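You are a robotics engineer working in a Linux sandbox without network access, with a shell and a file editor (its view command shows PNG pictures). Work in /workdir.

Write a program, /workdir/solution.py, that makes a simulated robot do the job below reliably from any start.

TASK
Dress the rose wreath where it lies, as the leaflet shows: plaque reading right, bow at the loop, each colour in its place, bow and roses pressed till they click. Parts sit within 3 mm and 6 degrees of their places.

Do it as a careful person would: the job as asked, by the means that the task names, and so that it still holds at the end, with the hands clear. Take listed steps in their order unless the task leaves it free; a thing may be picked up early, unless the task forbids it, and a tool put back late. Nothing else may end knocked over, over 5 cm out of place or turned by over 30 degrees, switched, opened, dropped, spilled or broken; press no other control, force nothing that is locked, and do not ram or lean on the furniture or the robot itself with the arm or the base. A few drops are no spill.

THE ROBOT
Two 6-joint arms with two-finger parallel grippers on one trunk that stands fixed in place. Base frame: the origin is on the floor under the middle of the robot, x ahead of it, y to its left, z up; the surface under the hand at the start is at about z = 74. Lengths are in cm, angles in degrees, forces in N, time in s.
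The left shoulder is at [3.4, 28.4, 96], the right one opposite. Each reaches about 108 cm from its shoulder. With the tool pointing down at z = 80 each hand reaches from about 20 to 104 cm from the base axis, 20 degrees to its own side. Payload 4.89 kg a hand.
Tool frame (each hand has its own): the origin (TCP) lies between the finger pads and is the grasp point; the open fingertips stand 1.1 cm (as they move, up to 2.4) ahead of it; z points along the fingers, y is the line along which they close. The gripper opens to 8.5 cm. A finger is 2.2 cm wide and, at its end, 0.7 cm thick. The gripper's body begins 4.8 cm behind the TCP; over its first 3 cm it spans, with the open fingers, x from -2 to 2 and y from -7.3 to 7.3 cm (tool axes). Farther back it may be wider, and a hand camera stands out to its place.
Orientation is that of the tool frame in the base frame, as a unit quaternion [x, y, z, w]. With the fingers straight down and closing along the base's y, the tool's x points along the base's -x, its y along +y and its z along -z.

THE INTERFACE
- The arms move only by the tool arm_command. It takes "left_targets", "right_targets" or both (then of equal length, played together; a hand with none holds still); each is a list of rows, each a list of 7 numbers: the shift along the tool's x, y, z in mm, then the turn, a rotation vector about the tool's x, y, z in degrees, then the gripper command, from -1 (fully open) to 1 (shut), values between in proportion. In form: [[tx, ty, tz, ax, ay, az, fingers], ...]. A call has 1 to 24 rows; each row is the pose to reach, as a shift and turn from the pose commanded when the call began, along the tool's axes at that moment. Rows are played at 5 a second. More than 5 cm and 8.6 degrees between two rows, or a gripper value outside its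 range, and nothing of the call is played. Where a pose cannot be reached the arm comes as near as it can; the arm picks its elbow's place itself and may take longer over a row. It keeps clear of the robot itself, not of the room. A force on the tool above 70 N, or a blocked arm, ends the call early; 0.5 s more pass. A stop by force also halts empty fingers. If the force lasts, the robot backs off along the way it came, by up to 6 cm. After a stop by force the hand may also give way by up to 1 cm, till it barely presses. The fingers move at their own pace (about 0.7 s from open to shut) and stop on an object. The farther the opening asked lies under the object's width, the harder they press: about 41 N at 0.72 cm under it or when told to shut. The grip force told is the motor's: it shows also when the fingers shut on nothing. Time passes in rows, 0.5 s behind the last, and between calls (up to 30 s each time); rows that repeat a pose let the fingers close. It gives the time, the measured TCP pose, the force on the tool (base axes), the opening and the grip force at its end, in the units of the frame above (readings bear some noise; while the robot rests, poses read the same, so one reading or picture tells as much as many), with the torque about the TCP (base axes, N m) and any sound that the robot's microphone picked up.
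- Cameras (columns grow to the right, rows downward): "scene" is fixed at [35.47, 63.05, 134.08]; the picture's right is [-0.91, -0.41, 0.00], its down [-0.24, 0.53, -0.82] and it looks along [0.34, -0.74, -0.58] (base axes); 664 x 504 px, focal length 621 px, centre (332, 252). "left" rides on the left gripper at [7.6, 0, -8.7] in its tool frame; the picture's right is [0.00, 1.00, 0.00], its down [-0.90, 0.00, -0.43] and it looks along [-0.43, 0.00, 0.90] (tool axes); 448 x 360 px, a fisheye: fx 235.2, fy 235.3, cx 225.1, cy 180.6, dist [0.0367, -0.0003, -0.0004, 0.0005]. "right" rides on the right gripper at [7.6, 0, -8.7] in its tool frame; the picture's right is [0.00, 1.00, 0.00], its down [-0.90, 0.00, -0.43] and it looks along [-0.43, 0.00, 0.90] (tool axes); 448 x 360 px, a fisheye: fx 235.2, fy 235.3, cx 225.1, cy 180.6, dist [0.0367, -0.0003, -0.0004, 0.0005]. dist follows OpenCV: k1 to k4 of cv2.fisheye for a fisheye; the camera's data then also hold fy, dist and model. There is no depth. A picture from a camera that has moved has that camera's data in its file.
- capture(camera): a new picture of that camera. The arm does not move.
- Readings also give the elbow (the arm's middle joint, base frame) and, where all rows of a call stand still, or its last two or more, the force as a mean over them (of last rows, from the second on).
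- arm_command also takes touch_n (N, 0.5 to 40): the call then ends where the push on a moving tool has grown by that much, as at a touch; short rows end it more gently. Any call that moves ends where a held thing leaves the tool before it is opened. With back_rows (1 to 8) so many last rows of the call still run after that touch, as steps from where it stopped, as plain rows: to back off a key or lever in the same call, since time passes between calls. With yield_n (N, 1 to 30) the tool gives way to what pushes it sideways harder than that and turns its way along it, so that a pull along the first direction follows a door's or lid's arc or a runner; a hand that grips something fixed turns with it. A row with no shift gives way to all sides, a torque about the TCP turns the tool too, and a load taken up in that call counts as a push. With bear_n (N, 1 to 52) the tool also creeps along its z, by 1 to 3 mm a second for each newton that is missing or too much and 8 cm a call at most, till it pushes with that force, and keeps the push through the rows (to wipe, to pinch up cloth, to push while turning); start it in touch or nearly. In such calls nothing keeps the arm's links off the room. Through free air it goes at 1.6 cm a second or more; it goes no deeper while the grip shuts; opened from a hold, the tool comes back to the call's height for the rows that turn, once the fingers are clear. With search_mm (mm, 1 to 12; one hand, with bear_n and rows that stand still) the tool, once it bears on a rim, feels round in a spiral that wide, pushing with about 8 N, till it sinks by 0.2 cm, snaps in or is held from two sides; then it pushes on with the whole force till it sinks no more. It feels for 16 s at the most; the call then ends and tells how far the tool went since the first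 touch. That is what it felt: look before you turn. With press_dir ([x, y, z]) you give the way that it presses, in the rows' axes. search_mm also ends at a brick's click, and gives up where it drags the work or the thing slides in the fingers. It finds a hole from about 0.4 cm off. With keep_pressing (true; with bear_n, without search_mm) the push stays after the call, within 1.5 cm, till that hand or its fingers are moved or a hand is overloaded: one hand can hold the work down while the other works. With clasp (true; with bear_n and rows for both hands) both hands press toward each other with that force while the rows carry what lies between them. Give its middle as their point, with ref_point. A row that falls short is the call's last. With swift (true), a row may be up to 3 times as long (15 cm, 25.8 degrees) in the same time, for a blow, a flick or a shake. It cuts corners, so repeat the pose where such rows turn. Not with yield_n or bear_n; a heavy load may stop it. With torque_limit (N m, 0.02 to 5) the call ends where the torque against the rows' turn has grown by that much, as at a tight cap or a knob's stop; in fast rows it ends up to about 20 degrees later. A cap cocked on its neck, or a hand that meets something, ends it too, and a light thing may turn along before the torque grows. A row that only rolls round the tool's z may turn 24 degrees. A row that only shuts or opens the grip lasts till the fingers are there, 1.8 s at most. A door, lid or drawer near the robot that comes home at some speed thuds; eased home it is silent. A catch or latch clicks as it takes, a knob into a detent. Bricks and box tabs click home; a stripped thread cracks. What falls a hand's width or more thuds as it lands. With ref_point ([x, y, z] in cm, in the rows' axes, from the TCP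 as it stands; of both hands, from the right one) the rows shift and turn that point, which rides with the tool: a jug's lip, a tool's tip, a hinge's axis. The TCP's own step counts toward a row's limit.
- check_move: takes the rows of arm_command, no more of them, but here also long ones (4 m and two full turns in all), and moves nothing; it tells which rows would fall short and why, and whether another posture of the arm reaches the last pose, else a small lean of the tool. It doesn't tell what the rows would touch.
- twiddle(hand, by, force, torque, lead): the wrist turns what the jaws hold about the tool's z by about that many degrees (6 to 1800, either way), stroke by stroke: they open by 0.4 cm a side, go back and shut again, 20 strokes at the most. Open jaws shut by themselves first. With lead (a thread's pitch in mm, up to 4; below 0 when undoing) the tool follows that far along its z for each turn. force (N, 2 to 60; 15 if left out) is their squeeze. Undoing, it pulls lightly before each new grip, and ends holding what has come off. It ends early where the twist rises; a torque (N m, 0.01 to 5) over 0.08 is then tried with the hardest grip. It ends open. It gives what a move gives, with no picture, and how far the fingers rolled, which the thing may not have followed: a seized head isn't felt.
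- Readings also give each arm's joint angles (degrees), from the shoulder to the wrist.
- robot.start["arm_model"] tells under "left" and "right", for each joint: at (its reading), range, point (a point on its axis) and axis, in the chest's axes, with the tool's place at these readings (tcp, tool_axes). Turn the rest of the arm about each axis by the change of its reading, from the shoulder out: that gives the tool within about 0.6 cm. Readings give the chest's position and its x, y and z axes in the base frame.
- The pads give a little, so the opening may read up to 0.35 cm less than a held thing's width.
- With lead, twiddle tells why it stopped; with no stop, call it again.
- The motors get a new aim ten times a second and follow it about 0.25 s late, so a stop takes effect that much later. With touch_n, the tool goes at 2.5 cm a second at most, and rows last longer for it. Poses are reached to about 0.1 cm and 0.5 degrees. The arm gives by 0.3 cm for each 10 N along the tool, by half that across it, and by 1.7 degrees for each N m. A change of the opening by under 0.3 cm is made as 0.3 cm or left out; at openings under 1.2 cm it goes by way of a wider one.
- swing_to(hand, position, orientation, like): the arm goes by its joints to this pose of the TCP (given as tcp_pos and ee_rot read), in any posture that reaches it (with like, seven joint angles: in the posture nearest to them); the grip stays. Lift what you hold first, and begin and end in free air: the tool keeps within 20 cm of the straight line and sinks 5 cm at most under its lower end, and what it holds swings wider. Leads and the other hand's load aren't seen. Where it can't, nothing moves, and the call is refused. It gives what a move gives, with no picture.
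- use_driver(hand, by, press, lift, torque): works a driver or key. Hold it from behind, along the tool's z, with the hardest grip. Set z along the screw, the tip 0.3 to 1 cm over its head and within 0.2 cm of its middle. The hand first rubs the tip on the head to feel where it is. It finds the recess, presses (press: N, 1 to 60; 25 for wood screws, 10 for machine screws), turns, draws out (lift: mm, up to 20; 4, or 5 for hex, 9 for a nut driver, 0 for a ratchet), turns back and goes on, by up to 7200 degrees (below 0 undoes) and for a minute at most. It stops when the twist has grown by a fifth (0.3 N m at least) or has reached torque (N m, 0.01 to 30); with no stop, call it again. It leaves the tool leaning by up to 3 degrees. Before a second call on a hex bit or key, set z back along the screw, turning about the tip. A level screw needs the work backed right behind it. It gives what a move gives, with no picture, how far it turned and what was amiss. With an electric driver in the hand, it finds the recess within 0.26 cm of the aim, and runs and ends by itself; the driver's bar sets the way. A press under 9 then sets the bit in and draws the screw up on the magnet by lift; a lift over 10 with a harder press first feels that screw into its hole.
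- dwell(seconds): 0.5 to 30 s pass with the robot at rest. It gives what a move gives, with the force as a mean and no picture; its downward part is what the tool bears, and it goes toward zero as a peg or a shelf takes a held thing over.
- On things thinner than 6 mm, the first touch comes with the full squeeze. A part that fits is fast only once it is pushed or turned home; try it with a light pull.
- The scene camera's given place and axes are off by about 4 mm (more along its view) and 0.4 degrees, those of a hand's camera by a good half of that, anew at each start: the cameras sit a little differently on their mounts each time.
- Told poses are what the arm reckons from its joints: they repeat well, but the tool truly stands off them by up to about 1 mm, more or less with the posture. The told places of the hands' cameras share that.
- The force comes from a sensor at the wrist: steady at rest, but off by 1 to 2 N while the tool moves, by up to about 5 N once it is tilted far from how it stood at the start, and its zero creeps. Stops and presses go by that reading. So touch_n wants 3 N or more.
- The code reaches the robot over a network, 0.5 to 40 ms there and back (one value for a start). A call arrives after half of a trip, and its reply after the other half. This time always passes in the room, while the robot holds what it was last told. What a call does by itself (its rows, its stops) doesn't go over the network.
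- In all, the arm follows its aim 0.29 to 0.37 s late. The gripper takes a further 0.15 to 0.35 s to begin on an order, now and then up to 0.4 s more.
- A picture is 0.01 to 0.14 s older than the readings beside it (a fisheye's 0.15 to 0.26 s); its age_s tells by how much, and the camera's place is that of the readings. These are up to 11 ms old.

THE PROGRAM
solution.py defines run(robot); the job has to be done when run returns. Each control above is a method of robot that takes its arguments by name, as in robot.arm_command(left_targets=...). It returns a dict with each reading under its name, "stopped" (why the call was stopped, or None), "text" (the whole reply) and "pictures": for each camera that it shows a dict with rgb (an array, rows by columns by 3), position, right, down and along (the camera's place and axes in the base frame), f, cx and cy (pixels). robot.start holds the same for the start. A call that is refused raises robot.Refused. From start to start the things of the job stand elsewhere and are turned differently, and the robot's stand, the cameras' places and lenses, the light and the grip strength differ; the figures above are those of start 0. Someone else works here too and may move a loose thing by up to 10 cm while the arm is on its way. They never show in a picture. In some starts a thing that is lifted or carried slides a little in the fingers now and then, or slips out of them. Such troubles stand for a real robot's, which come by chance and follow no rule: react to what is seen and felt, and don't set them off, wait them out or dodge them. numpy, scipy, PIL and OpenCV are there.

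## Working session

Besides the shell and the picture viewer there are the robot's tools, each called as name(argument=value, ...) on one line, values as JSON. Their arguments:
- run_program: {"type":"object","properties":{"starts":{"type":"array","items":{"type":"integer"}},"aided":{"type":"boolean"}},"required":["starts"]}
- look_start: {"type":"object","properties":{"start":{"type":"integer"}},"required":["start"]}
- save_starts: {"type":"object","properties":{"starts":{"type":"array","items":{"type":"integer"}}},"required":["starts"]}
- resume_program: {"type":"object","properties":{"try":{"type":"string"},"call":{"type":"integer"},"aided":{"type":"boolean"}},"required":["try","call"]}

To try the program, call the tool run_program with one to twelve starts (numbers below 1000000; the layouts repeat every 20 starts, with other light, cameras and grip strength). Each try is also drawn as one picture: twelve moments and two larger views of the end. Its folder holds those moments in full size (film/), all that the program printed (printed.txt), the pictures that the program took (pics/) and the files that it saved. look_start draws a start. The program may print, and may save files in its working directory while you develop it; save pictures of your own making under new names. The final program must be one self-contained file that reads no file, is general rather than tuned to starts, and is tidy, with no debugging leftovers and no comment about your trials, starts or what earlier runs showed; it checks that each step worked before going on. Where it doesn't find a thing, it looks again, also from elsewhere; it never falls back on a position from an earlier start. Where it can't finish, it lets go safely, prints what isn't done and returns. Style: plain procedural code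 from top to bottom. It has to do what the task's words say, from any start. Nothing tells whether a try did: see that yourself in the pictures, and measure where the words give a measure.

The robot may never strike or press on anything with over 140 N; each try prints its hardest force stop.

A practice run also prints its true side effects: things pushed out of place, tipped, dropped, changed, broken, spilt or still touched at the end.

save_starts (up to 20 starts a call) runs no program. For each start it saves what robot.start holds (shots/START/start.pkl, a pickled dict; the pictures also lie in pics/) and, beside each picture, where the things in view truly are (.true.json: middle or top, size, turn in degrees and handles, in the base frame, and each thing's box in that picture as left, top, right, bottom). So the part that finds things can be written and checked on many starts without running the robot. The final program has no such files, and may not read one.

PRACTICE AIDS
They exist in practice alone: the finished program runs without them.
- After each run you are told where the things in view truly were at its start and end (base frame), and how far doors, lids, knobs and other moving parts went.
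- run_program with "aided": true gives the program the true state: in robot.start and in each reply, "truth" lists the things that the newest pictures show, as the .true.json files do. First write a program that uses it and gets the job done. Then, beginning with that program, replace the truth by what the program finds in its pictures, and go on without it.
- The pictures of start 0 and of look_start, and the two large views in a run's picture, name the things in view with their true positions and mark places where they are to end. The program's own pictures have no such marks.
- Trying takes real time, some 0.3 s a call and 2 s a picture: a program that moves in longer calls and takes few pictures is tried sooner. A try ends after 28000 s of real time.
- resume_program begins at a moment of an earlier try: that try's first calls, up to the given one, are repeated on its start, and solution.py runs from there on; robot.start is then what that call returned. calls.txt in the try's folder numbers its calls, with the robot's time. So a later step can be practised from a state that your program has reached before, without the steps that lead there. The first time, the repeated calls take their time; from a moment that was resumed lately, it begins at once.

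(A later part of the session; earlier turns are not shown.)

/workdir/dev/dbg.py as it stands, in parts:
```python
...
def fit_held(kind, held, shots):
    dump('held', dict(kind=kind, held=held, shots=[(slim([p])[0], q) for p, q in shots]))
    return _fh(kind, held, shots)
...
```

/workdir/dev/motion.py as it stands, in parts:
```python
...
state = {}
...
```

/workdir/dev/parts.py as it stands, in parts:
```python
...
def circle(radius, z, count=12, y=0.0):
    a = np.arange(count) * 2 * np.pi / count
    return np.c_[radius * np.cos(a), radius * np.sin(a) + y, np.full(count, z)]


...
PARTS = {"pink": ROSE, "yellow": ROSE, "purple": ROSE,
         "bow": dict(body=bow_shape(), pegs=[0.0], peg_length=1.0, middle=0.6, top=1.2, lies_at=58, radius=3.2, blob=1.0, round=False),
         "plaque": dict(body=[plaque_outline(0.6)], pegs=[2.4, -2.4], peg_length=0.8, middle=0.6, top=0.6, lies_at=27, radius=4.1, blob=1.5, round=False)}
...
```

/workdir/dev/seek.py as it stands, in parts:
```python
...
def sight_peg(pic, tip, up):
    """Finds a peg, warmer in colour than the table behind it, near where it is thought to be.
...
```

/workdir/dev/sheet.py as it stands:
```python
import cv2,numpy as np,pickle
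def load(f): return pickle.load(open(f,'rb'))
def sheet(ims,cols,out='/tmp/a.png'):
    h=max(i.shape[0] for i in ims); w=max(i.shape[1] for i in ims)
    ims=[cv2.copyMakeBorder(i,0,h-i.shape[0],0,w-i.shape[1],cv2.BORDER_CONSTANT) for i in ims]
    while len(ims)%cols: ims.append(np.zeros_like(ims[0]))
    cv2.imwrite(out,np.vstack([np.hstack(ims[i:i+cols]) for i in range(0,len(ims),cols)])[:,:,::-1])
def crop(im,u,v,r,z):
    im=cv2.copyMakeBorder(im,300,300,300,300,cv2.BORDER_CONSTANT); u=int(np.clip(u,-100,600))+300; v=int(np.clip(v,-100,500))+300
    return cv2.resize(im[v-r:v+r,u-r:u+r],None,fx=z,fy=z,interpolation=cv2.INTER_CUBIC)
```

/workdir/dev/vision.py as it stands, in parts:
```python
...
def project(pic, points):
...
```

run_program(starts=[13,0,1], aided=true)

```text
start 13: the program ran to its end; ended at 674 s after 335 calls; force stops 0; side effects: none; picture: runs/009_start13/film.png
truly, at the start (base frame, cm): welcome plaque middle [80.9, -9.5, 75.8], turned -90.0 degrees; pink wreath rose middle [55.1, -10.2, 75.4], turned -117.0 degrees; yellow wreath rose middle [57.6, 14.5, 75.4], turned -111.0 degrees; purple wreath rose middle [71.4, 29.5, 76.5], turned -90.0 degrees; pink wreath rose middle [71.4, 23.5, 76.5], turned -90.0 degrees; yellow wreath rose middle [71.4, -12.5, 76.5], turned -90.0 degrees; purple wreath rose middle [56.0, 0.5, 75.4], turned -47.0 degrees; pink wreath rose middle [55.2, 31.0, 75.4], turned 117.0 degrees; yellow wreath rose middle [71.4, -6.5, 76.5], turned -90.0 degrees; card bow middle [79.9, 26.5, 76.2], turned -90.0 degrees; wreath ring middle [72.3, 8.5, 75.5], turned -90.0 degrees; wreath project board middle [73.9, 8.5, 75.0], turned -90.0 degrees
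truly, at the end (base frame, cm): welcome plaque middle [70.9, 8.5, 76.1], turned -90.0 degrees; pink wreath rose middle [63.9, 6.0, 76.6], turned -87.0 degrees; yellow wreath rose middle [76.5, 13.3, 76.6], turned -156.0 degrees; purple wreath rose middle [67.1, 14.9, 76.6], turned -45.0 degrees; pink wreath rose middle [72.1, 15.8, 76.6], turned -180.0 degrees; yellow wreath rose middle [72.2, 1.2, 76.6], turned -30.0 degrees; purple wreath rose middle [67.2, 2.1, 76.6], turned -60.0 degrees; pink wreath rose middle [76.6, 3.8, 76.6], turned 163.0 degrees; yellow wreath rose middle [63.9, 11.0, 76.6], turned -75.0 degrees; card bow middle [77.3, 8.6, 76.4], turned -91.0 degrees
the wreath is dressed

start 0: the program ran to its end; ended at 1382 s after 713 calls; force stops 0; side effects: wreath rose4 broken; wreath rose5 broken; wreath rose5 is still touched; picture: runs/009_start0/film.png
truly, at the start (base frame, cm): welcome plaque middle [85.9, -19.5, 75.8], turned -90.0 degrees; pink wreath rose middle [66.4, -23.3, 76.2], turned -170.0 degrees; yellow wreath rose middle [61.8, 14.0, 75.4], turned 144.0 degrees; purple wreath rose middle [80.0, 20.7, 75.8], turned 163.0 degrees; pink wreath rose middle [76.4, 13.5, 76.5], turned -90.0 degrees; yellow wreath rose middle [79.6, -23.2, 75.8], turned -63.0 degrees; purple wreath rose middle [63.4, -15.7, 75.4], turned 130.0 degrees; pink wreath rose middle [64.3, 26.3, 76.2], turned 50.0 degrees; yellow wreath rose middle [79.7, -16.6, 76.2], turned 127.0 degrees; card bow middle [84.9, 16.5, 76.2], turned -90.0 degrees; wreath ring middle [77.3, -1.5, 75.5], turned -90.0 degrees; wreath project board middle [78.9, -1.5, 75.0], turned -90.0 degrees
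truly, at the end (base frame, cm): welcome plaque middle [43.9, 8.5, 74.7], turned -151.0 degrees; pink wreath rose middle [81.5, -6.4, 76.6], turned -148.0 degrees; yellow wreath rose middle [47.2, -0.3, 75.0], turned -13.0 degrees; purple wreath rose middle [80.0, 20.7, 75.8], turned 163.0 degrees; pink wreath rose middle [77.2, 5.7, 76.6], turned -105.0 degrees; yellow wreath rose middle [50.3, -11.0, 75.0], turned 38.0 degrees; purple wreath rose middle [53.4, -39.5, 93.8], turned -80.0 degrees; pink wreath rose middle [68.9, -4.1, 76.6], turned 18.0 degrees; yellow wreath rose middle [77.1, -8.9, 76.6], turned 142.0 degrees; card bow middle [82.3, -1.6, 76.4], turned -90.0 degrees
plaque: the peg does not find its hole; trying again
plaque: a hand did not get to its goal (stopped in row 4 (right hand): the held thing left the tool; the commanded pose is now the measured one); trying again
plaque: a hand did not get to its goal (stopped in row 16 (right hand): the held thing left the tool; the commanded pose is now the measured one); trying again
yellow: a hand did not get to its goal (stopped in row 12 (left hand): the held thing left the tool; the commanded pose is now the measured one); trying again
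yellow: the views of the held part disagree; trying again
yellow: the fingers closed on nothing; trying again
yellow: the fingers closed on nothing; trying again
yellow: the fingers closed on nothing; trying again
yellow: the fingers closed on nothing; trying again
yellow: the fingers closed on nothing; trying again
yellow: the fingers closed on nothing; trying again
yellow: the fingers closed on nothing; trying again
purple: the views of the held part disagree; trying again
purple: the views of the held part disagree; trying again
purple: the views of the held part disagree; trying again
purple: the views of the held part disagree; trying again
purple: the views of the held part disagree; trying again
purple: the views of the held part disagree; trying again
purple: the views of the held part disagree; trying again
purple: the views of the held part disagree; trying again
purple: the views of the held part disagree; trying again
purple: the views of the held part disagree; trying again
not done: plaque, yellow, yellow, purple, purple

start 1: the program ran to its end; ended at 1400 s after 664 calls; force stops 0; side effects: wreath rose5 broken; wreath rose5 is still touched; picture: runs/009_start1/film.png
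truly, at the start (base frame, cm): welcome plaque middle [83.4, -21.0, 75.5], turned -19.0 degrees; pink wreath rose middle [65.3, -30.3, 75.8], turned 106.0 degrees; yellow wreath rose middle [64.4, 8.5, 76.5], turned -90.0 degrees; purple wreath rose middle [71.4, 14.5, 76.5], turned -90.0 degrees; pink wreath rose middle [71.4, 8.5, 76.5], turned -90.0 degrees; yellow wreath rose middle [71.4, -27.5, 76.5], turned -90.0 degrees; purple wreath rose middle [57.6, -23.8, 75.4], turned -153.0 degrees; pink wreath rose middle [62.3, 22.4, 76.2], turned 97.0 degrees; yellow wreath rose middle [71.4, -21.5, 76.5], turned -90.0 degrees; card bow middle [77.9, 14.5, 75.9], turned -52.0 degrees; wreath ring middle [72.3, -6.5, 75.5], turned -90.0 degrees; wreath project board middle [73.9, -6.5, 75.0], turned -90.0 degrees
truly, at the end (base frame, cm): welcome plaque middle [71.0, -6.5, 76.1], turned -90.0 degrees; pink wreath rose middle [46.2, -11.3, 75.0], turned -138.0 degrees; yellow wreath rose middle [76.6, -1.7, 76.6], turned -135.0 degrees; purple wreath rose middle [71.4, 14.5, 76.5], turned -90.0 degrees; pink wreath rose middle [72.3, 0.8, 76.6], turned -150.0 degrees; yellow wreath rose middle [64.0, -3.9, 76.6], turned -75.0 degrees; purple wreath rose middle [48.8, -44.5, 93.9], turned -165.0 degrees; pink wreath rose middle [62.3, 22.4, 76.2], turned 97.0 degrees; yellow wreath rose middle [72.3, -13.7, 76.6], turned -45.0 degrees; card bow middle [77.4, -6.5, 76.4], turned -90.0 degrees
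pink: the views of the held part disagree; trying again
pink: the views of the held part disagree; trying again
pink: the views of the held part disagree; trying again
pink: the views of the held part disagree; trying again
pink: the views of the held part disagree; trying again
pink: the views of the held part disagree; trying again
pink: the views of the held part disagree; trying again
pink: the views of the held part disagree; trying again
pink: the views of the held part disagree; trying again
purple: the views of the held part disagree; trying again
purple: the views of the held part disagree; trying again
purple: the views of the held part disagree; trying again
purple: the views of the held part disagree; trying again
purple: the views of the held part disagree; trying again
purple: the views of the held part disagree; trying again
purple: the views of the held part disagree; trying again
purple: the views of the held part disagree; trying again
purple: the views of the held part disagree; trying again
purple: the views of the held part disagree; trying again
not done: pink, pink, purple, purple
```

```bash
cd /workdir/runs; cut -c1-230 009_start13/log.txt
```

```text
35s/26/#14 ring {'left': array([70.88,  8.47, 76.18,  0.03]), 'right': array([70.95,  8.45, 76.1 ,  0.22])} {'left': array([ 0.09, -0.03, -0.15, -0.06,  0.22,  0.12]), 'right': array([-0.09, -0.14, -0.14, -0.12,  0.15,  0.01])}
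47s/32/#20 parts [('pi', [-16, 22]), ('pi', [-16, -19]), ('pi', [1, 15]), ('pu', [1, 21]), ('pu', [-15, -8]), ('ye', [0, -21]), ('bo', [10, 17]), ('ye', [0, -15]), ('ye', [-14, 6]), ('pl', [10, -18])]
65s/44/#27 fit plaque right [80.87 -9.56 75.74] err [-0.03 -0.06 -0.06] tilt 3/0 yaw -89/-90.0 q 0.87
65s/44/#27 plan 0 direct c0.2 w3.55 lean 0+0 bite 0.30 shift 0.0
81s/57/#32 took 3.56 18.3 cmd 3.15
116s/77/#41 held [-0.07  0.02 -0.11 -0.03 -1.43  1.54 -0.13  0.2   0.15] res 2.0 [44.88 -0.51 84.82] err [-0.02 -0.21  0.02] tilt 36/35 yaw 56/56.0
132s/85/#44 ring_now [-0.01 -0.03  0.   -0.01]
142s/90/#46 feel 0.16 [0.05 0.03]
151s/93/#48 pressed 8 z 78.45 3.53 18.8
164s/102/#52 feel 0.47 [0.01 0.03]
176s/105/#54 pressed 6 z 79.13 0.0 28.6
179s/106/#55 pressed home
180s/106/#56 == done [0]
199s/119/#63 fit bow left [79.8  26.42 76.3 ] err [-0.1  -0.08  0.1 ] tilt 1/0 yaw -90/-90.0 q 0.96
199s/119/#63 plan 1 direct c0.0 w5.2 lean 0+0 bite 0.45 shift 0.0
212s/130/#67 took 5.21 17.8 cmd 4.9
255s/150/#76 held [-0.02 -0.03  0.04  4.6  -0.21 -0.   -0.13 -0.   -0.  ] res 0.2 [45.43  1.36 84.53] err [ 0.03  0.06 -0.07] tilt 38/37 yaw 157/155.0
265s/155/#78 ring_now [-0.11 -0.04  0.    0.01]
278s/162/#81 feel 0.18 [0.   0.03]
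283s/163/#82 heard snap
287s/165/#83 pressed 8 z 78.57 5.21 17.3
307s/177/#91 fit bow left [77.18  8.49 76.42] err [-0.12 -0.01  0.02] tilt 1/0 yaw -91/-91.0 q 0.96
307s/177/#91 == done [0, 1]
324s/191/#97 fit pink left [71.37 23.42 76.47] err [-0.03 -0.08 -0.03] tilt 2/0 q 0.98
325s/191/#97 plan 4 direct c0.0 w3.4 lean 0+0 bite 0.60 shift 0.0
338s/200/#101 took 3.33 9.6 cmd 3.05
376s/220/#110 held [ 0.   -0.03 -0.01  1.8  -1.98  0.   -0.13 -0.    0.  ] res 0.5 [44.79  0.83 85.36] err [-0.01  0.03 -0.04] tilt 37/35
384s/223/#112 ring_now [-0.07 -0.08 -0.    0.03]
397s/230/#115 feel 0.14 [-0.01 -0.  ]
401s/232/#116 heard snap
404s/233/#117 pressed 8 z 78.82 3.37 10.9
409s/236/#120 == done [0, 1, 4]
425s/248/#127 fit pink right [ 55.11 -10.3   75.33] err [ 0.01 -0.1  -0.07] tilt 5/0 q 0.98
426s/248/#127 plan 3 direct c0.0 w3.4 lean 0+0 bite 0.60 shift 0.0
437s/259/#131 took 3.33 7.6 cmd 3.05
475s/280/#140 held [ 0.05  0.03 -0.12 -0.29 -0.71  0.   -0.15 -0.01  0.01] res 0.3 [44.92 -0.83 85.45] err [ 0.12 -0.03  0.05] tilt 35/35
485s/286/#142 ring_now [ 0.02  0.02 -0.    0.02]
498s/292/#145 feel 0.24 [-0.01 -0.  ]
503s/294/#146 heard snap
507s/295/#147 pressed 8 z 78.81 3.37 11.6
513s/298/#150 == done [0, 1, 4, 3]
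529s/310/#157 fit pink left [55.22 31.06 75.32] err [ 0.02  0.06 -0.08] tilt 11/0 q 0.99
530s/310/#157 plan 2 direct c0.0 w3.4 lean 0+0 bite 0.60 shift 0.0
542s/321/#161 took 3.33 7.4 cmd 3.05
575s/341/#170 held [ 0.06 -0.03 -0.03  0.26  0.81 -0.   -0.14  0.    0.  ] res 0.2 [44.94  0.79 85.39] err [ 0.04 -0.01 -0.01] tilt 36/35
582s/345/#172 ring_now [-0.09  0.04 -0.    0.02]
593s/351/#174 feel 0.09 [0.02 0.03]
598s/353/#175 heard snap
601s/354/#176 pressed 8 z 78.75 3.37 11.6
606s/357/#179 == done [0, 1, 4, 3, 2]
620s/368/#185 fit yellow left [57.63 14.47 75.16] err [ 0.03 -0.03 -0.24] tilt 2/0 q 0.89
620s/368/#185 plan 7 direct c0.0 w3.4 lean 0+0 bite 0.60 shift 0.0
632s/378/#189 took 3.27 6.6 cmd 3.05
659s/399/#198 held [ 0.01 -0.   -0.23 -0.6  -0.3   0.   -0.14  0.02  0.03] res 0.3 [44.89  0.9  85.46] err [-0.01  0.   -0.04] tilt 35/35
665s/402/#200 ring_now [-0.09 -0.09  0.   -0.05]
676s/409/#203 feel 0.13 [0.01 0.01]
680s/411/#204 heard snap
685s/412/#205 pressed 8 z 78.54 3.33 7.8
690s/415/#208 == done [0, 1, 4, 3, 2, 7]
703s/424/#214 fit yellow left [71.35 -6.62 76.47] err [-0.05 -0.12 -0.03] tilt 5/0 q 0.86
704s/424/#214 plan 6 direct c0.0 w3.4 lean 0+0 bite 0.60 shift 0.0
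715s/436/#218 took 3.23 4.9 cmd 3.05
742s/454/#227 held [ 0.01 -0.   -0.01  0.67  0.05  0.   -0.14 -0.    0.  ] res 0.8 [44.91  0.79 85.35] err [ 0.01 -0.01  0.05] tilt 36/35
751s/462/#230 ring_now [ 0.07 -0.04 -0.   -0.02]
760s/467/#232 feel 0.13 [-0.02 -0.04]
766s/470/#234 pressed 8 z 78.69 3.23 5.9
774s/478/#238 feel 0.56 [0.02 0.02]
778s/480/#239 heard snap
780s/481/#240 pressed 10 z 80.39 0.0 29.0
781s/483/#241 pressed home
782s/483/#242 == done [0, 1, 4, 3, 2, 7, 6]
795s/495/#249 fit yellow right [ 71.33 -12.71  76.34] err [-0.07 -0.21 -0.16] tilt 10/0 q 0.84
795s/495/#249 plan 5 direct c0.0 w3.4 lean 0+0 bite 0.60 shift 0.0
802s/505/#253 took 3.33 7.1 cmd 3.05
827s/527/#262 held [-0.01 -0.04 -0.22 -2.03 -1.42  0.   -0.19 -0.01  0.03] res 0.6 [44.81 -0.92 85.5 ] err [ 0.01 -0.02 -0.  ] tilt 35/36
835s/534/#265 ring_now [-0.1   0.02  0.    0.01]
843s/540/#267 feel 0.25 [ 0.03 -0.07]
847s/542/#268 heard snap
850s/543/#269 pressed 8 z 78.65 3.37 11.1
853s/546/#272 == done [0, 1, 4, 3, 2, 7, 6, 5]
866s/558/#279 fit purple left [55.99  0.41 75.34] err [-0.01 -0.09 -0.06] tilt 2/0 q 0.94
867s/558/#279 plan 8 direct c0.3 w3.4 lean 0+0 bite 0.60 shift 0.0
879s/571/#283 STOPPED stopped in row 1 (left hand): the held thing left the tool; the commanded pose is now the measured one
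881s/572/#284 took 3.0 10.4 cmd 2.75
916s/592/#293 held [ 0.02 -0.01  0.02 -1.47  0.39  0.   -0.14 -0.   -0.  ] res 0.5 [44.9   0.84 85.32] err [ 0.   -0.06  0.02] tilt 34/34
928s/599/#296 ring_now [0.03 0.14 0.   0.02]
941s/606/#299 feel 0.14 [-0.01 -0.  ]
946s/607/#300 heard snap
949s/609/#301 pressed 8 z 78.77 3.04 12.5
954s/611/#304 == done [0, 1, 4, 3, 2, 7, 6, 5, 8]
969s/621/#310 fit purple left [71.36 29.43 76.46] err [-0.04 -0.07 -0.04] tilt 1/0 q 0.92
970s/621/#310 plan 9 direct c0.3 w3.4 lean 0+0 bite 0.60 shift 0.0
982s/631/#314 took 3.33 7.4 cmd 3.05
1019s/652/#323 held [-0.02 -0.03 -0.04  0.48 -1.31  0.   -0.12  0.    0.  ] res 0.4 [44.88  0.81 85.37] err [-0.02  0.01 -0.03] tilt 37/35
1030s/659/#326 ring_now [-0.   -0.11 -0.    0.  ]
1041s/666/#329 feel 0.11 [-0.04 -0.  ]
1046s/668/#330 heard snap
1050s/669/#331 pressed 8 z 78.82 3.37 11.8
1056s/672/#334 == done [0, 1, 4, 3, 2, 7, 6, 5, 8, 9]
```

```bash
cd /workdir/runs; cut -c1-200 009_start0/log.txt | head -150
```

```text
34s/25/#14 ring {'left': array([75.94, -1.46, 76.23, -0.02]), 'right': array([75.87, -1.48, 75.95, -0.04])} {'left': array([ 0.23,  0.1 , -0.  ,  0.04,  0.02, -0.09]), 'right': array([-0.1 ,  0.04,  0
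45s/31/#20 parts [('pi', [-11, 28]), ('pi', [-9, -22]), ('pi', [1, 15]), ('pu', [-13, -14]), ('ye', [4, -15]), ('bo', [10, 17]), ('ye', [-14, 15]), ('pl', [10, -18]), ('ye', [4, -22]), ('pu', [5, 22])
63s/43/#27 fit plaque right [ 85.88 -19.49  75.63] err [-0.02  0.01 -0.17] tilt 1/0 yaw -90/-90.0 q 0.86
63s/43/#27 plan 0 direct c0.1 w3.55 lean 0+0 bite 0.30 shift 0.0
80s/56/#32 took 3.53 19.5 cmd 3.15
113s/75/#41 held [-0.05  0.01 -0.16  0.14 -0.59  1.02 -0.04  0.19  0.16] res 1.5 [49.91 -0.52 84.82] err [-0.09 -0.02 -0.08] tilt 35/34 yaw 56/55.0
127s/83/#44 ring_now [ 0.07 -0.02  0.    0.  ]
140s/89/#47 feel 0.55 [ 0.03 -0.04]
148s/92/#49 pressed 8 z 78.61 3.53 19.2
157s/95/#52 feel 1.26 [-0.05  0.  ]
168s/98/#54 pressed 8 z 78.60 3.53 19.7
177s/102/#57 feel 1.21 [ 0.03 -0.04]
187s/105/#59 pressed 8 z 78.62 3.53 19.4
196s/109/#61 feel 0.57 [ 0.04 -0.02]
205s/112/#63 pressed 8 z 78.63 3.53 19.5
215s/116/#66 feel 1.30 [-0.03  0.01]
225s/118/#68 pressed 8 z 78.68 3.53 19.7
238s/124/#71 feel 0.57 [ 0.02 -0.01]
247s/126/#73 pressed 8 z 78.64 3.53 20.0
253s/129/#75 feel 1.15 [-0.05 -0.03]
263s/132/#77 pressed 8 z 78.62 3.53 19.6
263s/132/#77 insert TROUBLE the peg does not find its hole
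263s/132/#77 dress TROUBLE the peg does not find its hole
266s/134/#78 STOPPED stopped in row 4 (right hand): the held thing left the tool; the commanded pose is now the measured one
277s/139/#84 parts [('pi', [-11, 28]), ('pi', [-9, -22]), ('pi', [1, 15]), ('pu', [-13, -14]), ('pl', [0, 0]), ('bo', [10, 17]), ('ye', [4, -15]), ('ye', [-14, 15]), ('ye', [4, -22]), ('pu', [5, 22])]
295s/152/#91 fit plaque right [75.96 -1.52 75.96] err [-0.04  0.08 -0.14] tilt 2/0 yaw -90/-90.0 q 0.80
295s/152/#91 plan 0 direct c0.4 w3.55 lean 5+5 bite 0.30 shift -2.2
311s/165/#96 took 3.53 19.3 cmd 3.15
329s/175/#101 heard thud
329s/175/#101 STOPPED stopped in row 16 (right hand): the held thing left the tool; the commanded pose is now the measured one
329s/175/#101 dress TROUBLE a hand did not get to its goal (stopped in row 16 (right hand): the held thing left the tool; the commanded pose is now the measured one)
370s/194/#120 parts [('pi', [-12, 28]), ('pi', [-10, -22]), ('pu', [-13, -14]), ('pi', [1, 15]), ('ye', [4, -15]), ('bo', [10, 17]), ('ye', [-14, 15]), ('ye', [4, -22]), ('pu', [5, 22])]
393s/211/#127 fit bow left [84.87 16.55 76.34] err [-0.03  0.05  0.14] tilt 1/0 yaw -90/-90.0 q 0.96
393s/211/#127 plan 1 direct c0.0 w5.2 lean 0+0 bite 0.45 shift 0.0
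405s/222/#131 took 5.2 18.9 cmd 4.9
441s/242/#140 held [ 0.07  0.    0.15 -0.13 -0.66 -0.   -0.22 -0.02 -0.01] res 0.4 [50.52  1.33 84.47] err [ 0.02  0.03 -0.03] tilt 35/35 yaw 155/154.0
449s/248/#142 ring_now [-0.03 -0.12  0.   -0.02]
460s/254/#145 feel 0.09 [-0.02 -0.01]
464s/256/#146 heard snap
467s/257/#147 pressed 8 z 78.68 5.2 19.3
485s/269/#155 fit bow left [82.31 -1.59 76.48] err [-0.09  0.01  0.08] tilt 1/0 yaw -90/-90.0 q 0.95
485s/269/#155 == done [1]
503s/282/#161 fit pink left [76.39 13.46 76.53] err [-0.01 -0.04  0.03] tilt 2/0 q 0.98
503s/282/#161 plan 4 direct c0.0 w3.4 lean 0+0 bite 0.60 shift 0.0
514s/292/#165 took 3.31 10.1 cmd 3.05
551s/313/#174 held [-0.02 -0.    0.04 -0.82  0.77 -0.   -0.25 -0.01 -0.  ] res 0.1 [49.95  0.77 85.36] err [-0.05 -0.03 -0.04] tilt 35/34
561s/318/#176 ring_now [ 0.05 -0.21  0.   -0.03]
572s/325/#179 feel 0.05 [-0.01 -0.02]
575s/326/#180 heard snap
577s/328/#181 pressed 8 z 78.84 3.37 12.4
582s/330/#184 == done [1, 4]
598s/343/#191 fit pink right [ 66.36 -23.36  75.9 ] err [-0.04 -0.06 -0.3 ] tilt 4/0 q 0.99
598s/343/#191 plan 2 direct c0.0 w3.4 lean 0+0 bite 0.60 shift 0.0
609s/353/#195 took 3.31 6.7 cmd 3.05
640s/373/#204 held [-0.05 -0.07 -0.33 -1.51  1.46 -0.   -0.08 -0.02  0.04] res 0.6 [49.86 -0.94 85.65] err [-0.04 -0.04 -0.05] tilt 37/37
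650s/380/#207 ring_now [-0.03 -0.06  0.   -0.04]
656s/385/#209 feel 0.30 [ 0.05 -0.01]
660s/387/#210 heard snap
663s/388/#211 pressed 8 z 78.51 3.28 6.2
666s/390/#214 == done [1, 4, 2]
680s/403/#221 fit pink left [64.42 26.35 76.16] err [ 0.12  0.05 -0.04] tilt 10/0 q 0.99
681s/403/#221 plan 3 direct c0.0 w3.4 lean 0+0 bite 0.60 shift 0.0
692s/414/#225 took 3.28 5.0 cmd 3.05
724s/434/#234 held [ 0.09 -0.01 -0.06 -2.86 -0.31 -0.   -0.25  0.    0.01] res 0.5 [50.    0.74 85.47] err [ 0.    0.04 -0.03] tilt 34/34
733s/441/#237 ring_now [ 0.1  -0.06  0.   -0.1 ]
741s/448/#240 feel 0.06 [-0.02 -0.06]
745s/450/#241 heard snap
749s/451/#242 pressed 8 z 78.62 3.28 6.2
753s/454/#245 == done [1, 4, 2, 3]
766s/466/#252 fit yellow right [ 79.65 -16.64  75.87] err [-0.05 -0.04 -0.33] tilt 10/0 q 0.90
767s/466/#252 plan 5 direct c0.0 w3.4 lean 0+0 bite 0.60 shift 0.0
775s/477/#256 took 3.28 7.0 cmd 3.05
799s/497/#265 held [-0.04 -0.08 -0.34 -4.71  1.45 -0.   -0.08 -0.02  0.04] res 0.5 [49.85 -1.   85.7 ] err [-0.05 -0.1   0.  ] tilt 39/38
805s/502/#267 ring_now [-0.03 -0.02 -0.   -0.1 ]
812s/507/#269 feel 0.36 [ 0.04 -0.04]
818s/510/#271 pressed 8 z 78.61 3.31 8.0
826s/518/#275 feel 0.68 [ 0.01 -0.01]
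829s/520/#276 heard snap
831s/521/#277 pressed 10 z 80.30 0.0 24.2
832s/522/#278 pressed home
833s/522/#279 == done [1, 4, 2, 3, 5]
846s/534/#286 fit yellow left [61.78 14.08 75.18] err [-0.02  0.08 -0.22] tilt 14/0 q 0.90
846s/534/#286 plan 7 direct c0.0 w3.4 lean 0+0 bite 0.60 shift 0.0
855s/545/#290 took 3.28 8.9 cmd 3.05
869s/556/#295 heard thud
869s/556/#295 STOPPED stopped in row 12 (left hand): the held thing left the tool; the commanded pose is now the measured one
869s/556/#295 dress TROUBLE a hand did not get to its goal (stopped in row 12 (left hand): the held thing left the tool; the commanded pose is now the measured one)
881s/564/#302 parts [('pu', [-13, -14]), ('ye', [-29, 1]), ('ye', [4, -22]), ('pu', [5, 22]), ('pi', [7, -8])]
898s/577/#309 fit yellow right [ 79.56 -23.32  75.54] err [-0.04 -0.12 -0.26] tilt 53/51 q 0.94
898s/577/#309 plan 6 direct c1.3 w3.4 lean 28+25 bite 0.60 shift 0.0
909s/587/#313 took 3.28 6.2 cmd 3.05
945s/606/#322 fit_held TROUBLE the views of the held part disagree
945s/606/#322 dress TROUBLE the views of the held part disagree
958s/616/#326 laid down
971s/624/#332 fit yellow right [ 50.94 -11.15  74.8 ] err [ 0.04 -0.15 -0.2 ] tilt 52/51 q 0.88
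972s/624/#332 plan 6 direct c1.3 w3.4 lean 27+25 bite 0.60 shift 0.0
987s/638/#337 heard crack
987s/638/#337 STOPPED stopped in row 1 (right hand): the held thing left the tool; the commanded pose is now the measured one
990s/640/#338 take TROUBLE the fingers closed on nothing
990s/640/#338 dress TROUBLE the fingers closed on nothing
1005s/648/#346 parts [('pu', [-13, -14]), ('ye', [-30, 1]), ('ye', [-25, -9]), ('pu', [5, 22]), ('pi', [7, -8])]
1022s/661/#353 fit yellow right [ 50.8  -11.19  74.78] err [-0.   -0.09 -0.22] tilt 47/50 q 0.77
1022s/661/#353 plan 6 direct c1.1 w3.4 lean 27+20 bite 0.60 shift 0.0
1037s/675/#359 take TROUBLE the fingers closed on nothing
1037s/675/#359 dress TROUBLE the fingers closed on nothing
1051s/684/#367 parts [('pu', [-13, -14]), ('ye', [-29, 1]), ('ye', [-26, -10]), ('pu', [5, 22]), ('pi', [7, -8])]
1067s/697/#374 fit yellow right [ 50.6  -11.19  74.8 ] err [-0.1  -0.09 -0.2 ] tilt 49/50 q 0.77
1067s/697/#374 plan 6 direct c1.1 w3.4 lean 29+20 bite 0.60 shift 0.0
1084s/711/#380 take TROUBLE the fingers closed on nothing
1084s/711/#380 dress TROUBLE the fingers closed on nothing
1099s/720/#388 parts [('pu', [-13, -14]), ('ye', [-30, 1]), ('ye', [-26, -9]), ('pu', [5, 22]), ('pi', [7, -8])]
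1116s/732/#395 fit yellow right [ 50.67 -11.21  74.79] err [-0.03 -0.11 -0.21] tilt 48/50 q 0.77
1116s/732/#395 plan 6 direct c1.1 w3.4 lean 28+20 bite 0.60 shift 0.0
1132s/747/#401 take TROUBLE the fingers closed on nothing
1132s/747/#401 dress TROUBLE the fingers closed on nothing
1148s/755/#409 parts [('pu', [-13, -14]), ('ye', [-29, 1]), ('ye', [-26, -9]), ('pu', [5, 22]), ('pi', [7, -8])]
1164s/768/#416 fit yellow right [ 50.62 -11.22  74.81] err [ 0.02 -0.12 -0.19] tilt 49/50 q 0.78
1165s/768/#416 plan 6 direct c1.1 w3.4 lean 29+20 bite 0.60 shift 0.0
1181s/782/#422 take TROUBLE the fingers closed on nothing
1181s/782/#422 dress TROUBLE the fingers closed on nothing
1196s/791/#430 parts [('pu', [-13, -14]), ('ye', [-29, 1]), ('ye', [-26, -10]), ('pu', [5, 22]), ('pi', [7, -8])]
1212s/804/#437 fit yellow right [ 50.53 -11.18  74.79] err [-0.07 -0.08 -0.21] tilt 49/50 q 0.78
1212s/804/#437 plan 6 direct c1.1 w3.4 lean 24+25 bite 0.60 shift 0.0
1227s/818/#443 take TROUBLE the fingers closed on nothing
1227s/818/#443 dress TROUBLE the fingers closed on nothing
1243s/826/#451 parts [('pu', [-13, -14]), ('ye', [-29, 1]), ('ye', [-26, -10]), ('pu', [5, 22]), ('pi', [7, -8])]
1260s/839/#458 fit yellow right [ 50.42 -11.22  74.77] err [-0.08 -0.12 -0.23] tilt 50/50 q 0.77
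1260s/839/#458 plan 6 direct c1.2 w3.4 lean 25+25 bite 0.60 shift 0.0
1276s/853/#464 take TROUBLE the fingers closed on nothing
1276s/853/#464 dress TROUBLE the fingers closed on nothing
1292s/865/#472 fit purple right [ 63.31 -15.71  75.09] err [-0.09 -0.01 -0.31] tilt 11/0 q 0.97
1293s/865/#472 plan 8 direct c0.0 w3.4 lean 0+0 bite 0.60 shift 0.0
1304s/875/#476 took 3.24 5.8 cmd 3.05
1338s/895/#485 fit_held TROUBLE the views of the held part disagree
1338s/895/#485 dress TROUBLE the views of the held part disagree
1349s/902/#487 feel 1.66 [ 0.06 -0.02]
1352s/905/#489 laid down
1365s/915/#495 fit purple right [ 51.19 -12.87  75.01] err [-0.11 -0.07  0.01] tilt 48/51 q 0.77
1365s/915/#495 plan 8 direct c1.8 w3.4 lean 29+20 bite 0.45 shift -0.0
1375s/923/#499 took 3.31 8.3 cmd 3.05
1409s/942/#508 fit_held TROUBLE the views of the held part disagree
1409s/942/#508 dress TROUBLE the views of the held part disagree
1419s/948/#510 feel 0.17 [ 0.02 -0.01]
1422s/951/#512 laid down
1434s/959/#518 fit purple right [ 51.06 -19.39  74.99] err [-0.04  0.01 -0.01] tilt 49/51 q 0.86
1434s/959/#518 plan 8 direct c1.1 w3.4 lean 29+20 bite 0.60 shift 0.0
1448s/972/#522 heard crack
1448s/972/#522 STOPPED stopped in row 1 (right hand): the held thing left the tool; the commanded pose is now the measured one
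1449s/973/#523 took 3.01 5.5 cmd 2.75
1482s/992/#532 fit_held TROUBLE the views of the held part disagree
```

```bash
cd /workdir/runs; cut -c1-170 009_start1/log.txt | sed -n 1,62p; cat ../dev/t11.py; ls 009_start1/*held* | head -20
```

```text
36s/25/#14 ring {'left': array([70.9 , -6.51, 76.38,  0.08]), 'right': array([70.96, -6.47, 76.34, -0.08])} {'left': array([-0.32, -0.1 , -0.15,  0.03, -0.04, -0.04]), 'r
48s/31/#20 parts [('bo', [7, 21]), ('pi', [1, 15]), ('pi', [-9, 29]), ('pu', [-13, -17]), ('pu', [1, 21]), ('ye', [1, -21]), ('ye', [1, -15]), ('pl', [12, -15]), ('ye', [
66s/44/#27 fit plaque right [ 83.44 -20.99  75.67] err [0.04 0.01 0.17] tilt 1/0 yaw -19/-19.0 q 0.87
66s/44/#27 plan 0 direct c0.4 w3.55 lean 0+0 bite 0.30 shift 2.2
79s/53/#31 took 3.56 17.1 cmd 3.15
114s/72/#40 held [ 0.09 -0.04  0.02 -0.62 -0.23  1.33 -0.12  0.2   0.12] res 2.3 [44.97 -0.44 84.94] err [ 0.07 -0.04  0.14] tilt 35/36 yaw 137/137.0
129s/81/#43 ring_now [0.01 0.02 0.   0.01]
137s/86/#45 feel 0.04 [-0.02 -0.01]
147s/88/#47 pressed 8 z 78.59 3.51 16.9
159s/97/#51 feel 0.31 [-0.01  0.01]
171s/100/#53 pressed 6 z 79.22 0.0 25.6
173s/101/#54 pressed home
175s/101/#55 == done [0]
194s/114/#62 fit bow left [77.87 14.45 76.11] err [-0.03 -0.05  0.21] tilt 29/30 yaw -52/-52.0 q 0.97
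194s/114/#62 plan 1 direct c1.0 w1.3 lean 29+0 bite 0.45 shift 0.0
209s/126/#66 took 1.27 20.3 cmd 0.85
248s/145/#75 held [-0.02 -0.04  0.1   0.61 -0.2   0.   -0.06 -0.01 -0.01] res 0.4 [45.74  1.22 84.85] err [0.04 0.12 0.05] tilt 35/33 yaw 136/135.0
264s/153/#78 ring_now [-0.14  0.   -0.   -0.02]
277s/160/#81 feel 0.21 [ 0.02 -0.01]
282s/161/#82 heard snap
286s/163/#83 pressed 8 z 79.11 1.24 19.9
304s/174/#91 fit bow left [77.25 -6.42 76.6 ] err [-0.05 -0.02  0.2 ] tilt 0/0 yaw -90/-90.0 q 0.95
304s/174/#91 == done [0, 1]
322s/187/#97 fit pink left [71.41  8.48 76.66] err [ 0.01 -0.02  0.16] tilt 2/0 q 0.97
323s/187/#97 plan 4 direct c0.0 w3.4 lean 0+0 bite 0.60 shift 0.0
336s/197/#101 took 3.32 7.5 cmd 3.05
379s/218/#110 held [-0.   -0.01  0.01  0.71  0.15  0.   -0.05  0.   -0.  ] res 0.4 [44.88  0.77 85.48] err [-0.02  0.07  0.08] tilt 35/35
387s/221/#112 ring_now [ 0.01 -0.01 -0.    0.07]
398s/226/#114 feel 0.07 [-0.06 -0.  ]
403s/228/#115 heard snap
407s/229/#116 pressed 8 z 78.99 3.35 8.3
412s/232/#119 == done [0, 1, 4]
428s/244/#126 fit pink right [ 65.42 -30.31  76.  ] err [ 0.12 -0.01  0.2 ] tilt 52/51 q 0.99
428s/244/#126 plan 2 direct c1.3 w3.4 lean 32+20 bite 0.60 shift 0.0
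438s/253/#130 took 3.24 4.6 cmd 3.05
474s/272/#139 fit_held TROUBLE the views of the held part disagree
474s/272/#139 dress TROUBLE the views of the held part disagree
489s/281/#143 laid down
502s/289/#149 fit pink right [ 46.   -11.17  75.18] err [0.1  0.03 0.18] tilt 49/51 q 0.96
503s/289/#149 plan 3 direct c1.1 w3.4 lean 29+20 bite 0.60 shift 0.0
518s/302/#154 took 3.24 4.8 cmd 3.05
554s/321/#163 fit_held TROUBLE the views of the held part disagree
554s/321/#163 dress TROUBLE the views of the held part disagree
574s/335/#168 laid down
585s/344/#174 fit pink right [ 45.41 -11.34  75.19] err [ 0.01 -0.04  0.19] tilt 55/51 q 0.97
585s/344/#174 plan 3 direct c1.4 w3.4 lean 30+25 bite 0.60 shift 0.0
601s/358/#179 took 3.24 4.8 cmd 3.05
631s/376/#188 fit_held TROUBLE the views of the held part disagree
631s/376/#188 dress TROUBLE the views of the held part disagree
649s/390/#193 laid down
661s/399/#199 fit pink right [ 46.03 -11.07  75.14] err [0.03 0.03 0.14] tilt 52/51 q 0.94
662s/399/#199 plan 3 direct c1.2 w3.4 lean 27+25 bite 0.60 shift 0.0
674s/411/#204 took 3.24 4.9 cmd 3.05
702s/430/#213 fit_held TROUBLE the views of the held part disagree
702s/430/#213 dress TROUBLE the views of the held part disagree
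717s/444/#218 laid down
727s/452/#224 fit pink right [ 45.48 -11.21  75.15] err [-0.02 -0.01  0.15] tilt 54/51 q 0.98
727s/452/#224 plan 3 direct c1.3 w3.4 lean 29+25 bite 0.60 shift 0.0
738s/465/#229 took 3.24 5.1 cmd 3.05
761s/484/#238 fit_held TROUBLE the views of the held part disagree
761s/484/#238 dress TROUBLE the views of the held part disagree
777s/498/#243 laid down
exec(open('t7.py').read().split("if __name__")[0]); exec(open('seek.py').read())
def peg_overlay(pic,tip,up):
    line=sight_peg(pic,tip,up); uv0=project(pic,tip).round().astype(int); z=4; r=40
    im=crop(pic['rgb'],*uv0,r,z).copy(); f=lambda p:tuple(np.round((project(pic,p)-uv0+r+.5)*z).astype(int))
    cv2.circle(im,f(tip),3,(0,0,255),1)
    if line is not None: cv2.line(im,f(line[0]),f(line[1]),(0,255,0),1)
    cv2.putText(im,'%.2f'%state['contrast'],(5,20),0,.6,(255,0,0),1); return im
if __name__=='__main__':
  ims=[]
  for kind,h,held,sets in (('bow','left',(np.array([0,0,2.3]),DOWN.T),[(-135,-45,45),(-45,45,135),(-90,0,90)]),('plaque','right',(np.array([0,0,2.1]),(turn(UP,90)@DOWN).T),[(-45,0,45)])):
    for rolls in sets:
        shots=[]
        for a in rolls:
            x=load(f'../runs/004_start13/{kind}_{a}.pkl'); n=x['now']
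            shots.append((corrected(x['pic'],np.zeros(6)),(np.array(n[h+'_tcp_pos']),Rot.from_quat(n[h+'_ee_rot']).as_matrix())))
        t0=time.time()
        try: r=fit_held(kind,held,shots)
        except Trouble as e: print(e)
        print(kind,rolls,state['fit'].x,state['fit'].fun[:-9].round(1),time.time()-t0)
        for pic,(p,R) in shots:
            for y in PARTS[kind]['pegs']: ims.append(peg_overlay(pic,p+R@(held[0]+held[1]@[0,y,-PARTS[kind]['peg_length']]),R@held[1][:,2]))
  sheet(ims,5)
009_start1/0040_held.pkl
009_start1/0075_held.pkl
009_start1/0110_held.pkl
009_start1/0139_held.pkl
009_start1/0163_held.pkl
009_start1/0188_held.pkl
009_start1/0213_held.pkl
009_start1/0238_held.pkl
009_start1/0263_held.pkl
009_start1/0287_held.pkl
009_start1/0312_held.pkl
009_start1/0338_held.pkl
009_start1/0362_held.pkl
009_start1/0393_held.pkl
009_start1/0424_held.pkl
009_start1/0453_held.pkl
009_start1/0476_held.pkl
009_start1/0499_held.pkl
009_start1/0522_held.pkl
009_start1/0545_held.pkl
```

```bash
cd /workdir/dev; cat > lib.py <<'E'
for f in ('motion','vision','parts','seek','plan','job'): exec(open('/workdir/dev/'+f+'.py').read())
from sheet import *; import glob,json,time,sys
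np.set_printoptions(precision=2,suppress=True,linewidth=200)
class Rb: pass
def fat(p): return dict(p,free=p['free'].astype(np.float32))
def peg_overlay(pic,tip,up,z=3,r=45):
    line=sight_peg(pic,tip,up); uv0=project(pic,tip).round().astype(int)
    im=crop(pic['rgb'],*uv0,r,z).copy(); f=lambda p:tuple(np.round((project(pic,p)-uv0+r+.5)*z).astype(int))
    cv2.circle(im,f(tip),3,(0,0,255),1); cv2.line(im,f(tip),f(tip+up),(0,0,255),1)
    if line is not None: cv2.line(im,f(line[0]),f(line[1]),(0,255,0),1)
    cv2.putText(im,'%.2f'%state['contrast'],(5,20),0,.6,(255,0,0),1); return im
E
cat > t15.py <<'E'
exec(open('lib.py').read())
ims=[]
for f in sys.argv[1:]:
    x=load(f); kind,held=x['kind'],x['held']; shots=[(fat(p),q) for p,q in x['shots']]
    try: r=fit_held(kind,held,shots)
    except Trouble as e: print(e)
    print(f,kind,state['fit'].x,state['fit'].fun[:-9].round(1))
    for pic,(p,R) in shots:
        for y in PARTS[kind]['pegs']: ims.append(peg_overlay(pic,p+R@(held[0]+held[1]@[0,y,-PARTS[kind]['peg_length']]),R@held[1][:,2]))
sheet(ims,6)
E
python3 t15.py ../runs/009_start1/{0110,0139,0163,0188,0453}_held.pkl ../runs/009_start0/{0322,0485,0508}_held.pkl
```

```text
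../runs/009_start1/0110_held.pkl pink [-0.   -0.01  0.01  0.71  0.15  0.   -0.05  0.   -0.  ] [-0.  -0.4 -0.1 -0.   0.3 -0.2 -0.   0.1 -0.3]
the views of the held part disagree
../runs/009_start1/0139_held.pkl pink [-0.2   0.06 -0.25  3.26  4.08  0.   -0.02  0.13  0.14] [-28.5  -1.3  17.3  -0.4   5.8   1.7   0.4   5.8  -0.2]
the views of the held part disagree
../runs/009_start1/0163_held.pkl pink [-0.34 -0.03 -0.17  7.91 10.43 -0.   -0.07  0.13  0.11] [  0.4   5.5  -0.   -0.5   5.5   1.8 -28.1  -1.9  14.7]
the views of the held part disagree
../runs/009_start1/0188_held.pkl pink [-0.43  0.2  -0.39  9.33  5.45  0.    0.23  0.1   0.14] [  0.3   9.8   0.4  -0.6   8.7   3.7 -12.3  -9.3  11.7]
the views of the held part disagree
../runs/009_start1/0453_held.pkl purple [ 0.18  0.08 -0.09 -7.4  -7.97 -0.   -0.05  0.04  0.04] [ -0.    1.    0.9  -0.2 -12.4   1.   -0.1   1.3   0.9]
the views of the held part disagree
../runs/009_start0/0322_held.pkl yellow [ 0.15  0.4  -0.41  4.44 -8.3   0.    0.39  0.02  0.08] [ -0.4 -14.   -1.1  -0.4   1.4  -0.7   0.1   0.7  -0.4]
the views of the held part disagree
../runs/009_start0/0485_held.pkl purple [ -0.77   0.51  -0.16 -22.55  25.62   0.01  -0.06   0.05   0.06] [ -0.1   1.    2.5   0.    2.    3.2  -0.7 -18.8   1.4]
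the views of the held part disagree
../runs/009_start0/0508_held.pkl purple [ -0.33   0.44   0.06 -35.65   7.32  -0.06  -0.31   0.04   0.02] [ 0.5 -6.3 -0.8 -0.3  6.  -0.8  0.2 -0.1 -0.2]
```

View /tmp/a.png

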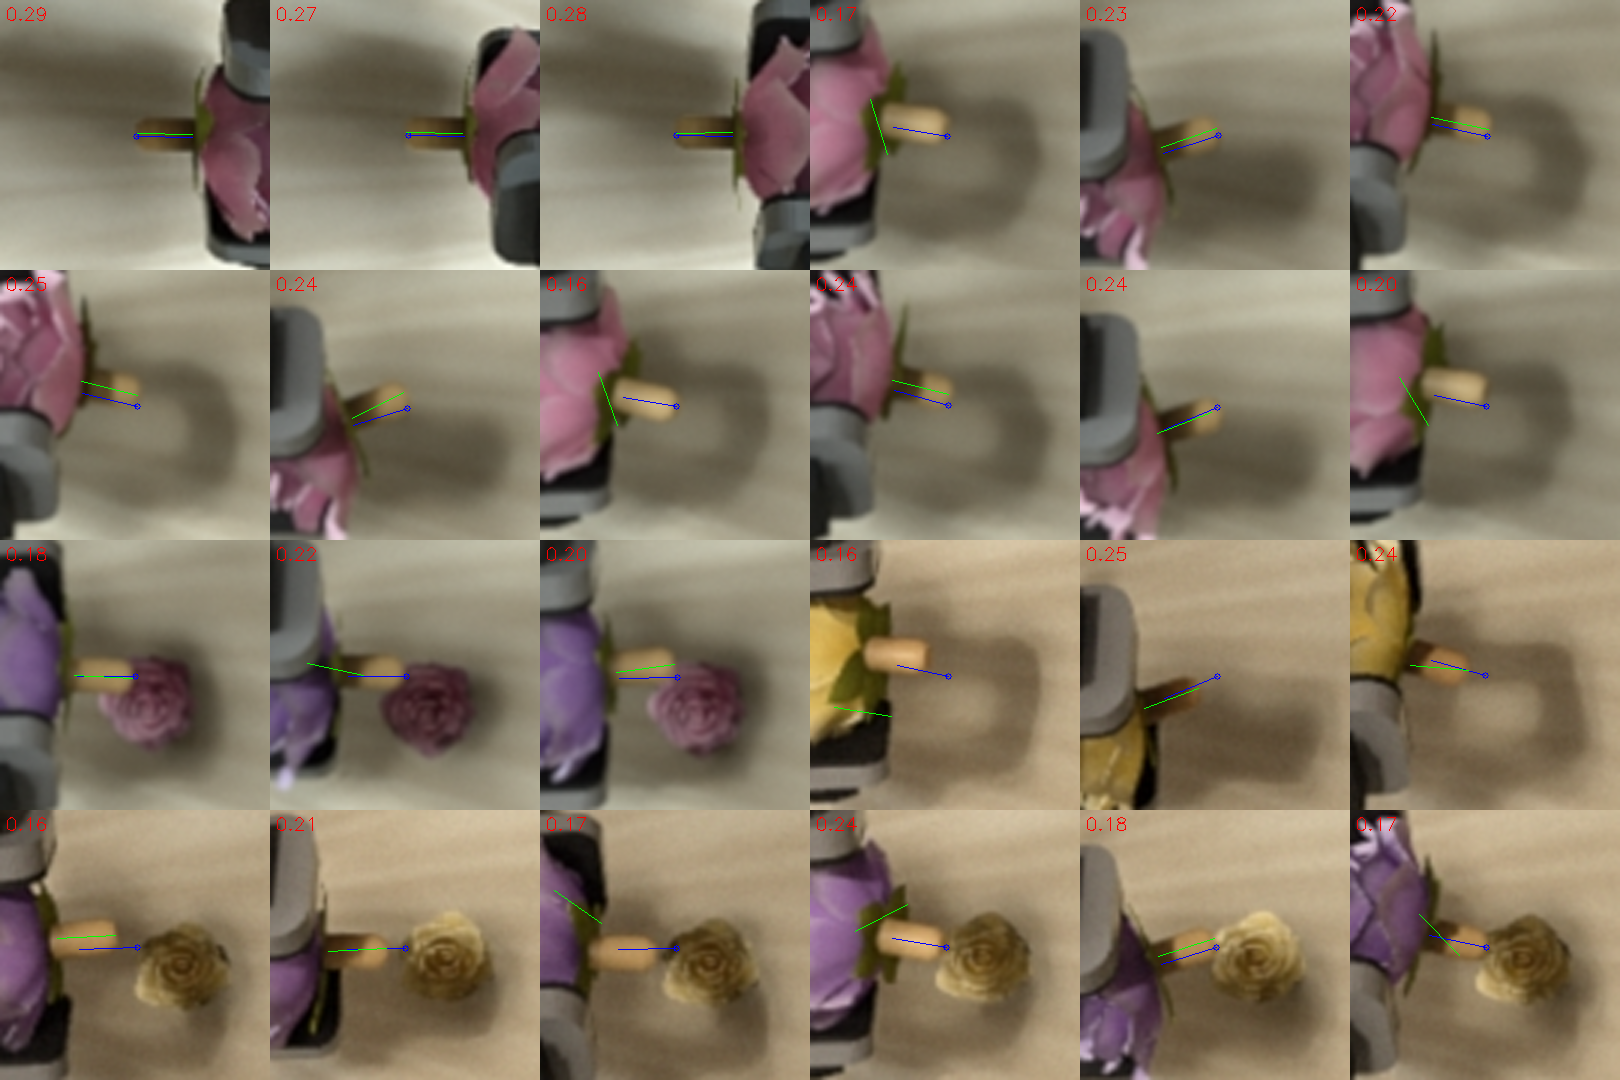

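```bash
cd /workdir/runs/009_start0; ls pics | wc -l; ls pics | head -8; ls pics | grep -E '^(10[0-9]|11[0-9]|33[0-9]|34[0-2])' | grep png | tr '\n' ' '; sed -n 330,340p calls.txt; sed -n 150,200p log.txt | cut -c1-150
```

```text
454
000_left.json
000_left.png
000_right.json
000_right.png
000_scene.json
000_scene.png
004_left.json
004_left.png
101_left.png 102_right.png 105_left.png 106_right.png 109_right.png 112_right.png 114_right.png 118_right.png 330_left.png 332_left.png 338_right.png 330 621.0 s capture
331 624.3 s arm_command
332 624.3 s capture
333 629.9 s arm_command
334 631.5 s arm_command
335 631.6 s capture
336 635.6 s arm_command
337 637.9 s arm_command
338 639.8 s arm_command
339 640.6 s arm_command
340 642.1 s arm_command
1482s/992/#532 fit_held TROUBLE the views of the held part disagree
1482s/992/#532 dress TROUBLE the views of the held part disagree
1495s/1003/#535 feel 0.18 [-0.02  0.01]
1498s/1006/#537 laid down
1507s/1014/#543 fit purple right [ 50.8  -19.26  74.95] err [-0.1  -0.06 -0.05] tilt 46/50 q 0.79
1507s/1014/#543 plan 8 direct c1.0 w3.4 lean 26+20 bite 0.60 shift 0.0
1519s/1028/#549 took 2.95 6.2 cmd 2.75
1545s/1047/#558 fit_held TROUBLE the views of the held part disagree
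1545s/1047/#558 dress TROUBLE the views of the held part disagree
1559s/1059/#561 feel 0.24 [-0.03  0.07]
1562s/1061/#563 laid down
1573s/1070/#569 fit purple right [ 51.06 -19.54  74.96] err [-0.04 -0.04 -0.04] tilt 51/51 q 0.82
1574s/1070/#569 plan 8 direct c1.2 w3.4 lean 26+25 bite 0.60 shift 0.0
1587s/1082/#574 took 3.04 11.4 cmd 2.75
1619s/1101/#583 fit_held TROUBLE the views of the held part disagree
1619s/1101/#583 dress TROUBLE the views of the held part disagree
1637s/1116/#588 laid down
1648s/1124/#594 fit purple right [ 51.36 -19.25  74.85] err [ 0.06 -0.05 -0.15] tilt 50/52 q 0.78
1648s/1124/#594 plan 8 direct c1.2 w3.4 lean 25+25 bite 0.60 shift 0.0
1661s/1137/#599 took 3.17 16.3 cmd 2.75
1693s/1156/#608 fit_held TROUBLE the views of the held part disagree
1693s/1156/#608 dress TROUBLE the views of the held part disagree
1713s/1170/#613 laid down
1724s/1179/#619 fit purple right [ 50.71 -19.31  74.92] err [ 0.01 -0.01 -0.08] tilt 53/52 q 0.85
1724s/1179/#619 plan 8 direct c1.3 w3.4 lean 28+25 bite 0.60 shift 0.0
1738s/1192/#625 took 3.11 15.8 cmd 2.75
1772s/1211/#634 fit_held TROUBLE the views of the held part disagree
1772s/1211/#634 dress TROUBLE the views of the held part disagree
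1791s/1226/#639 laid down
1803s/1234/#645 fit purple right [ 50.98 -19.05  74.92] err [-0.02 -0.05 -0.08] tilt 54/52 q 0.85
1803s/1234/#645 plan 8 direct c1.3 w3.4 lean 29+25 bite 0.60 shift 0.0
1817s/1248/#651 took 3.17 15.8 cmd 2.75
1849s/1267/#660 fit_held TROUBLE the views of the held part disagree
1849s/1267/#660 dress TROUBLE the views of the held part disagree
1869s/1281/#665 laid down
1880s/1290/#671 fit purple right [ 50.83 -19.31  74.83] err [ 0.03 -0.01 -0.17] tilt 53/52 q 0.87
1880s/1290/#671 plan 8 direct c1.3 w3.4 lean 28+25 bite 0.60 shift 0.0
1894s/1303/#677 took 3.11 15.7 cmd 2.75
1927s/1322/#686 fit_held TROUBLE the views of the held part disagree
1927s/1322/#686 dress TROUBLE the views of the held part disagree
1946s/1336/#691 laid down
1957s/1345/#697 fit purple right [ 50.77 -19.37  74.91] err [-0.03 -0.07 -0.09] tilt 53/52 q 0.85
1958s/1345/#697 plan 8 direct c1.3 w3.4 lean 28+25 bite 0.60 shift 0.0
1972s/1359/#703 took 3.11 16.0 cmd 2.75
1998s/1377/#712 fit_held TROUBLE the views of the held part disagree
1998s/1377/#712 dress TROUBLE the views of the held part disagree
```

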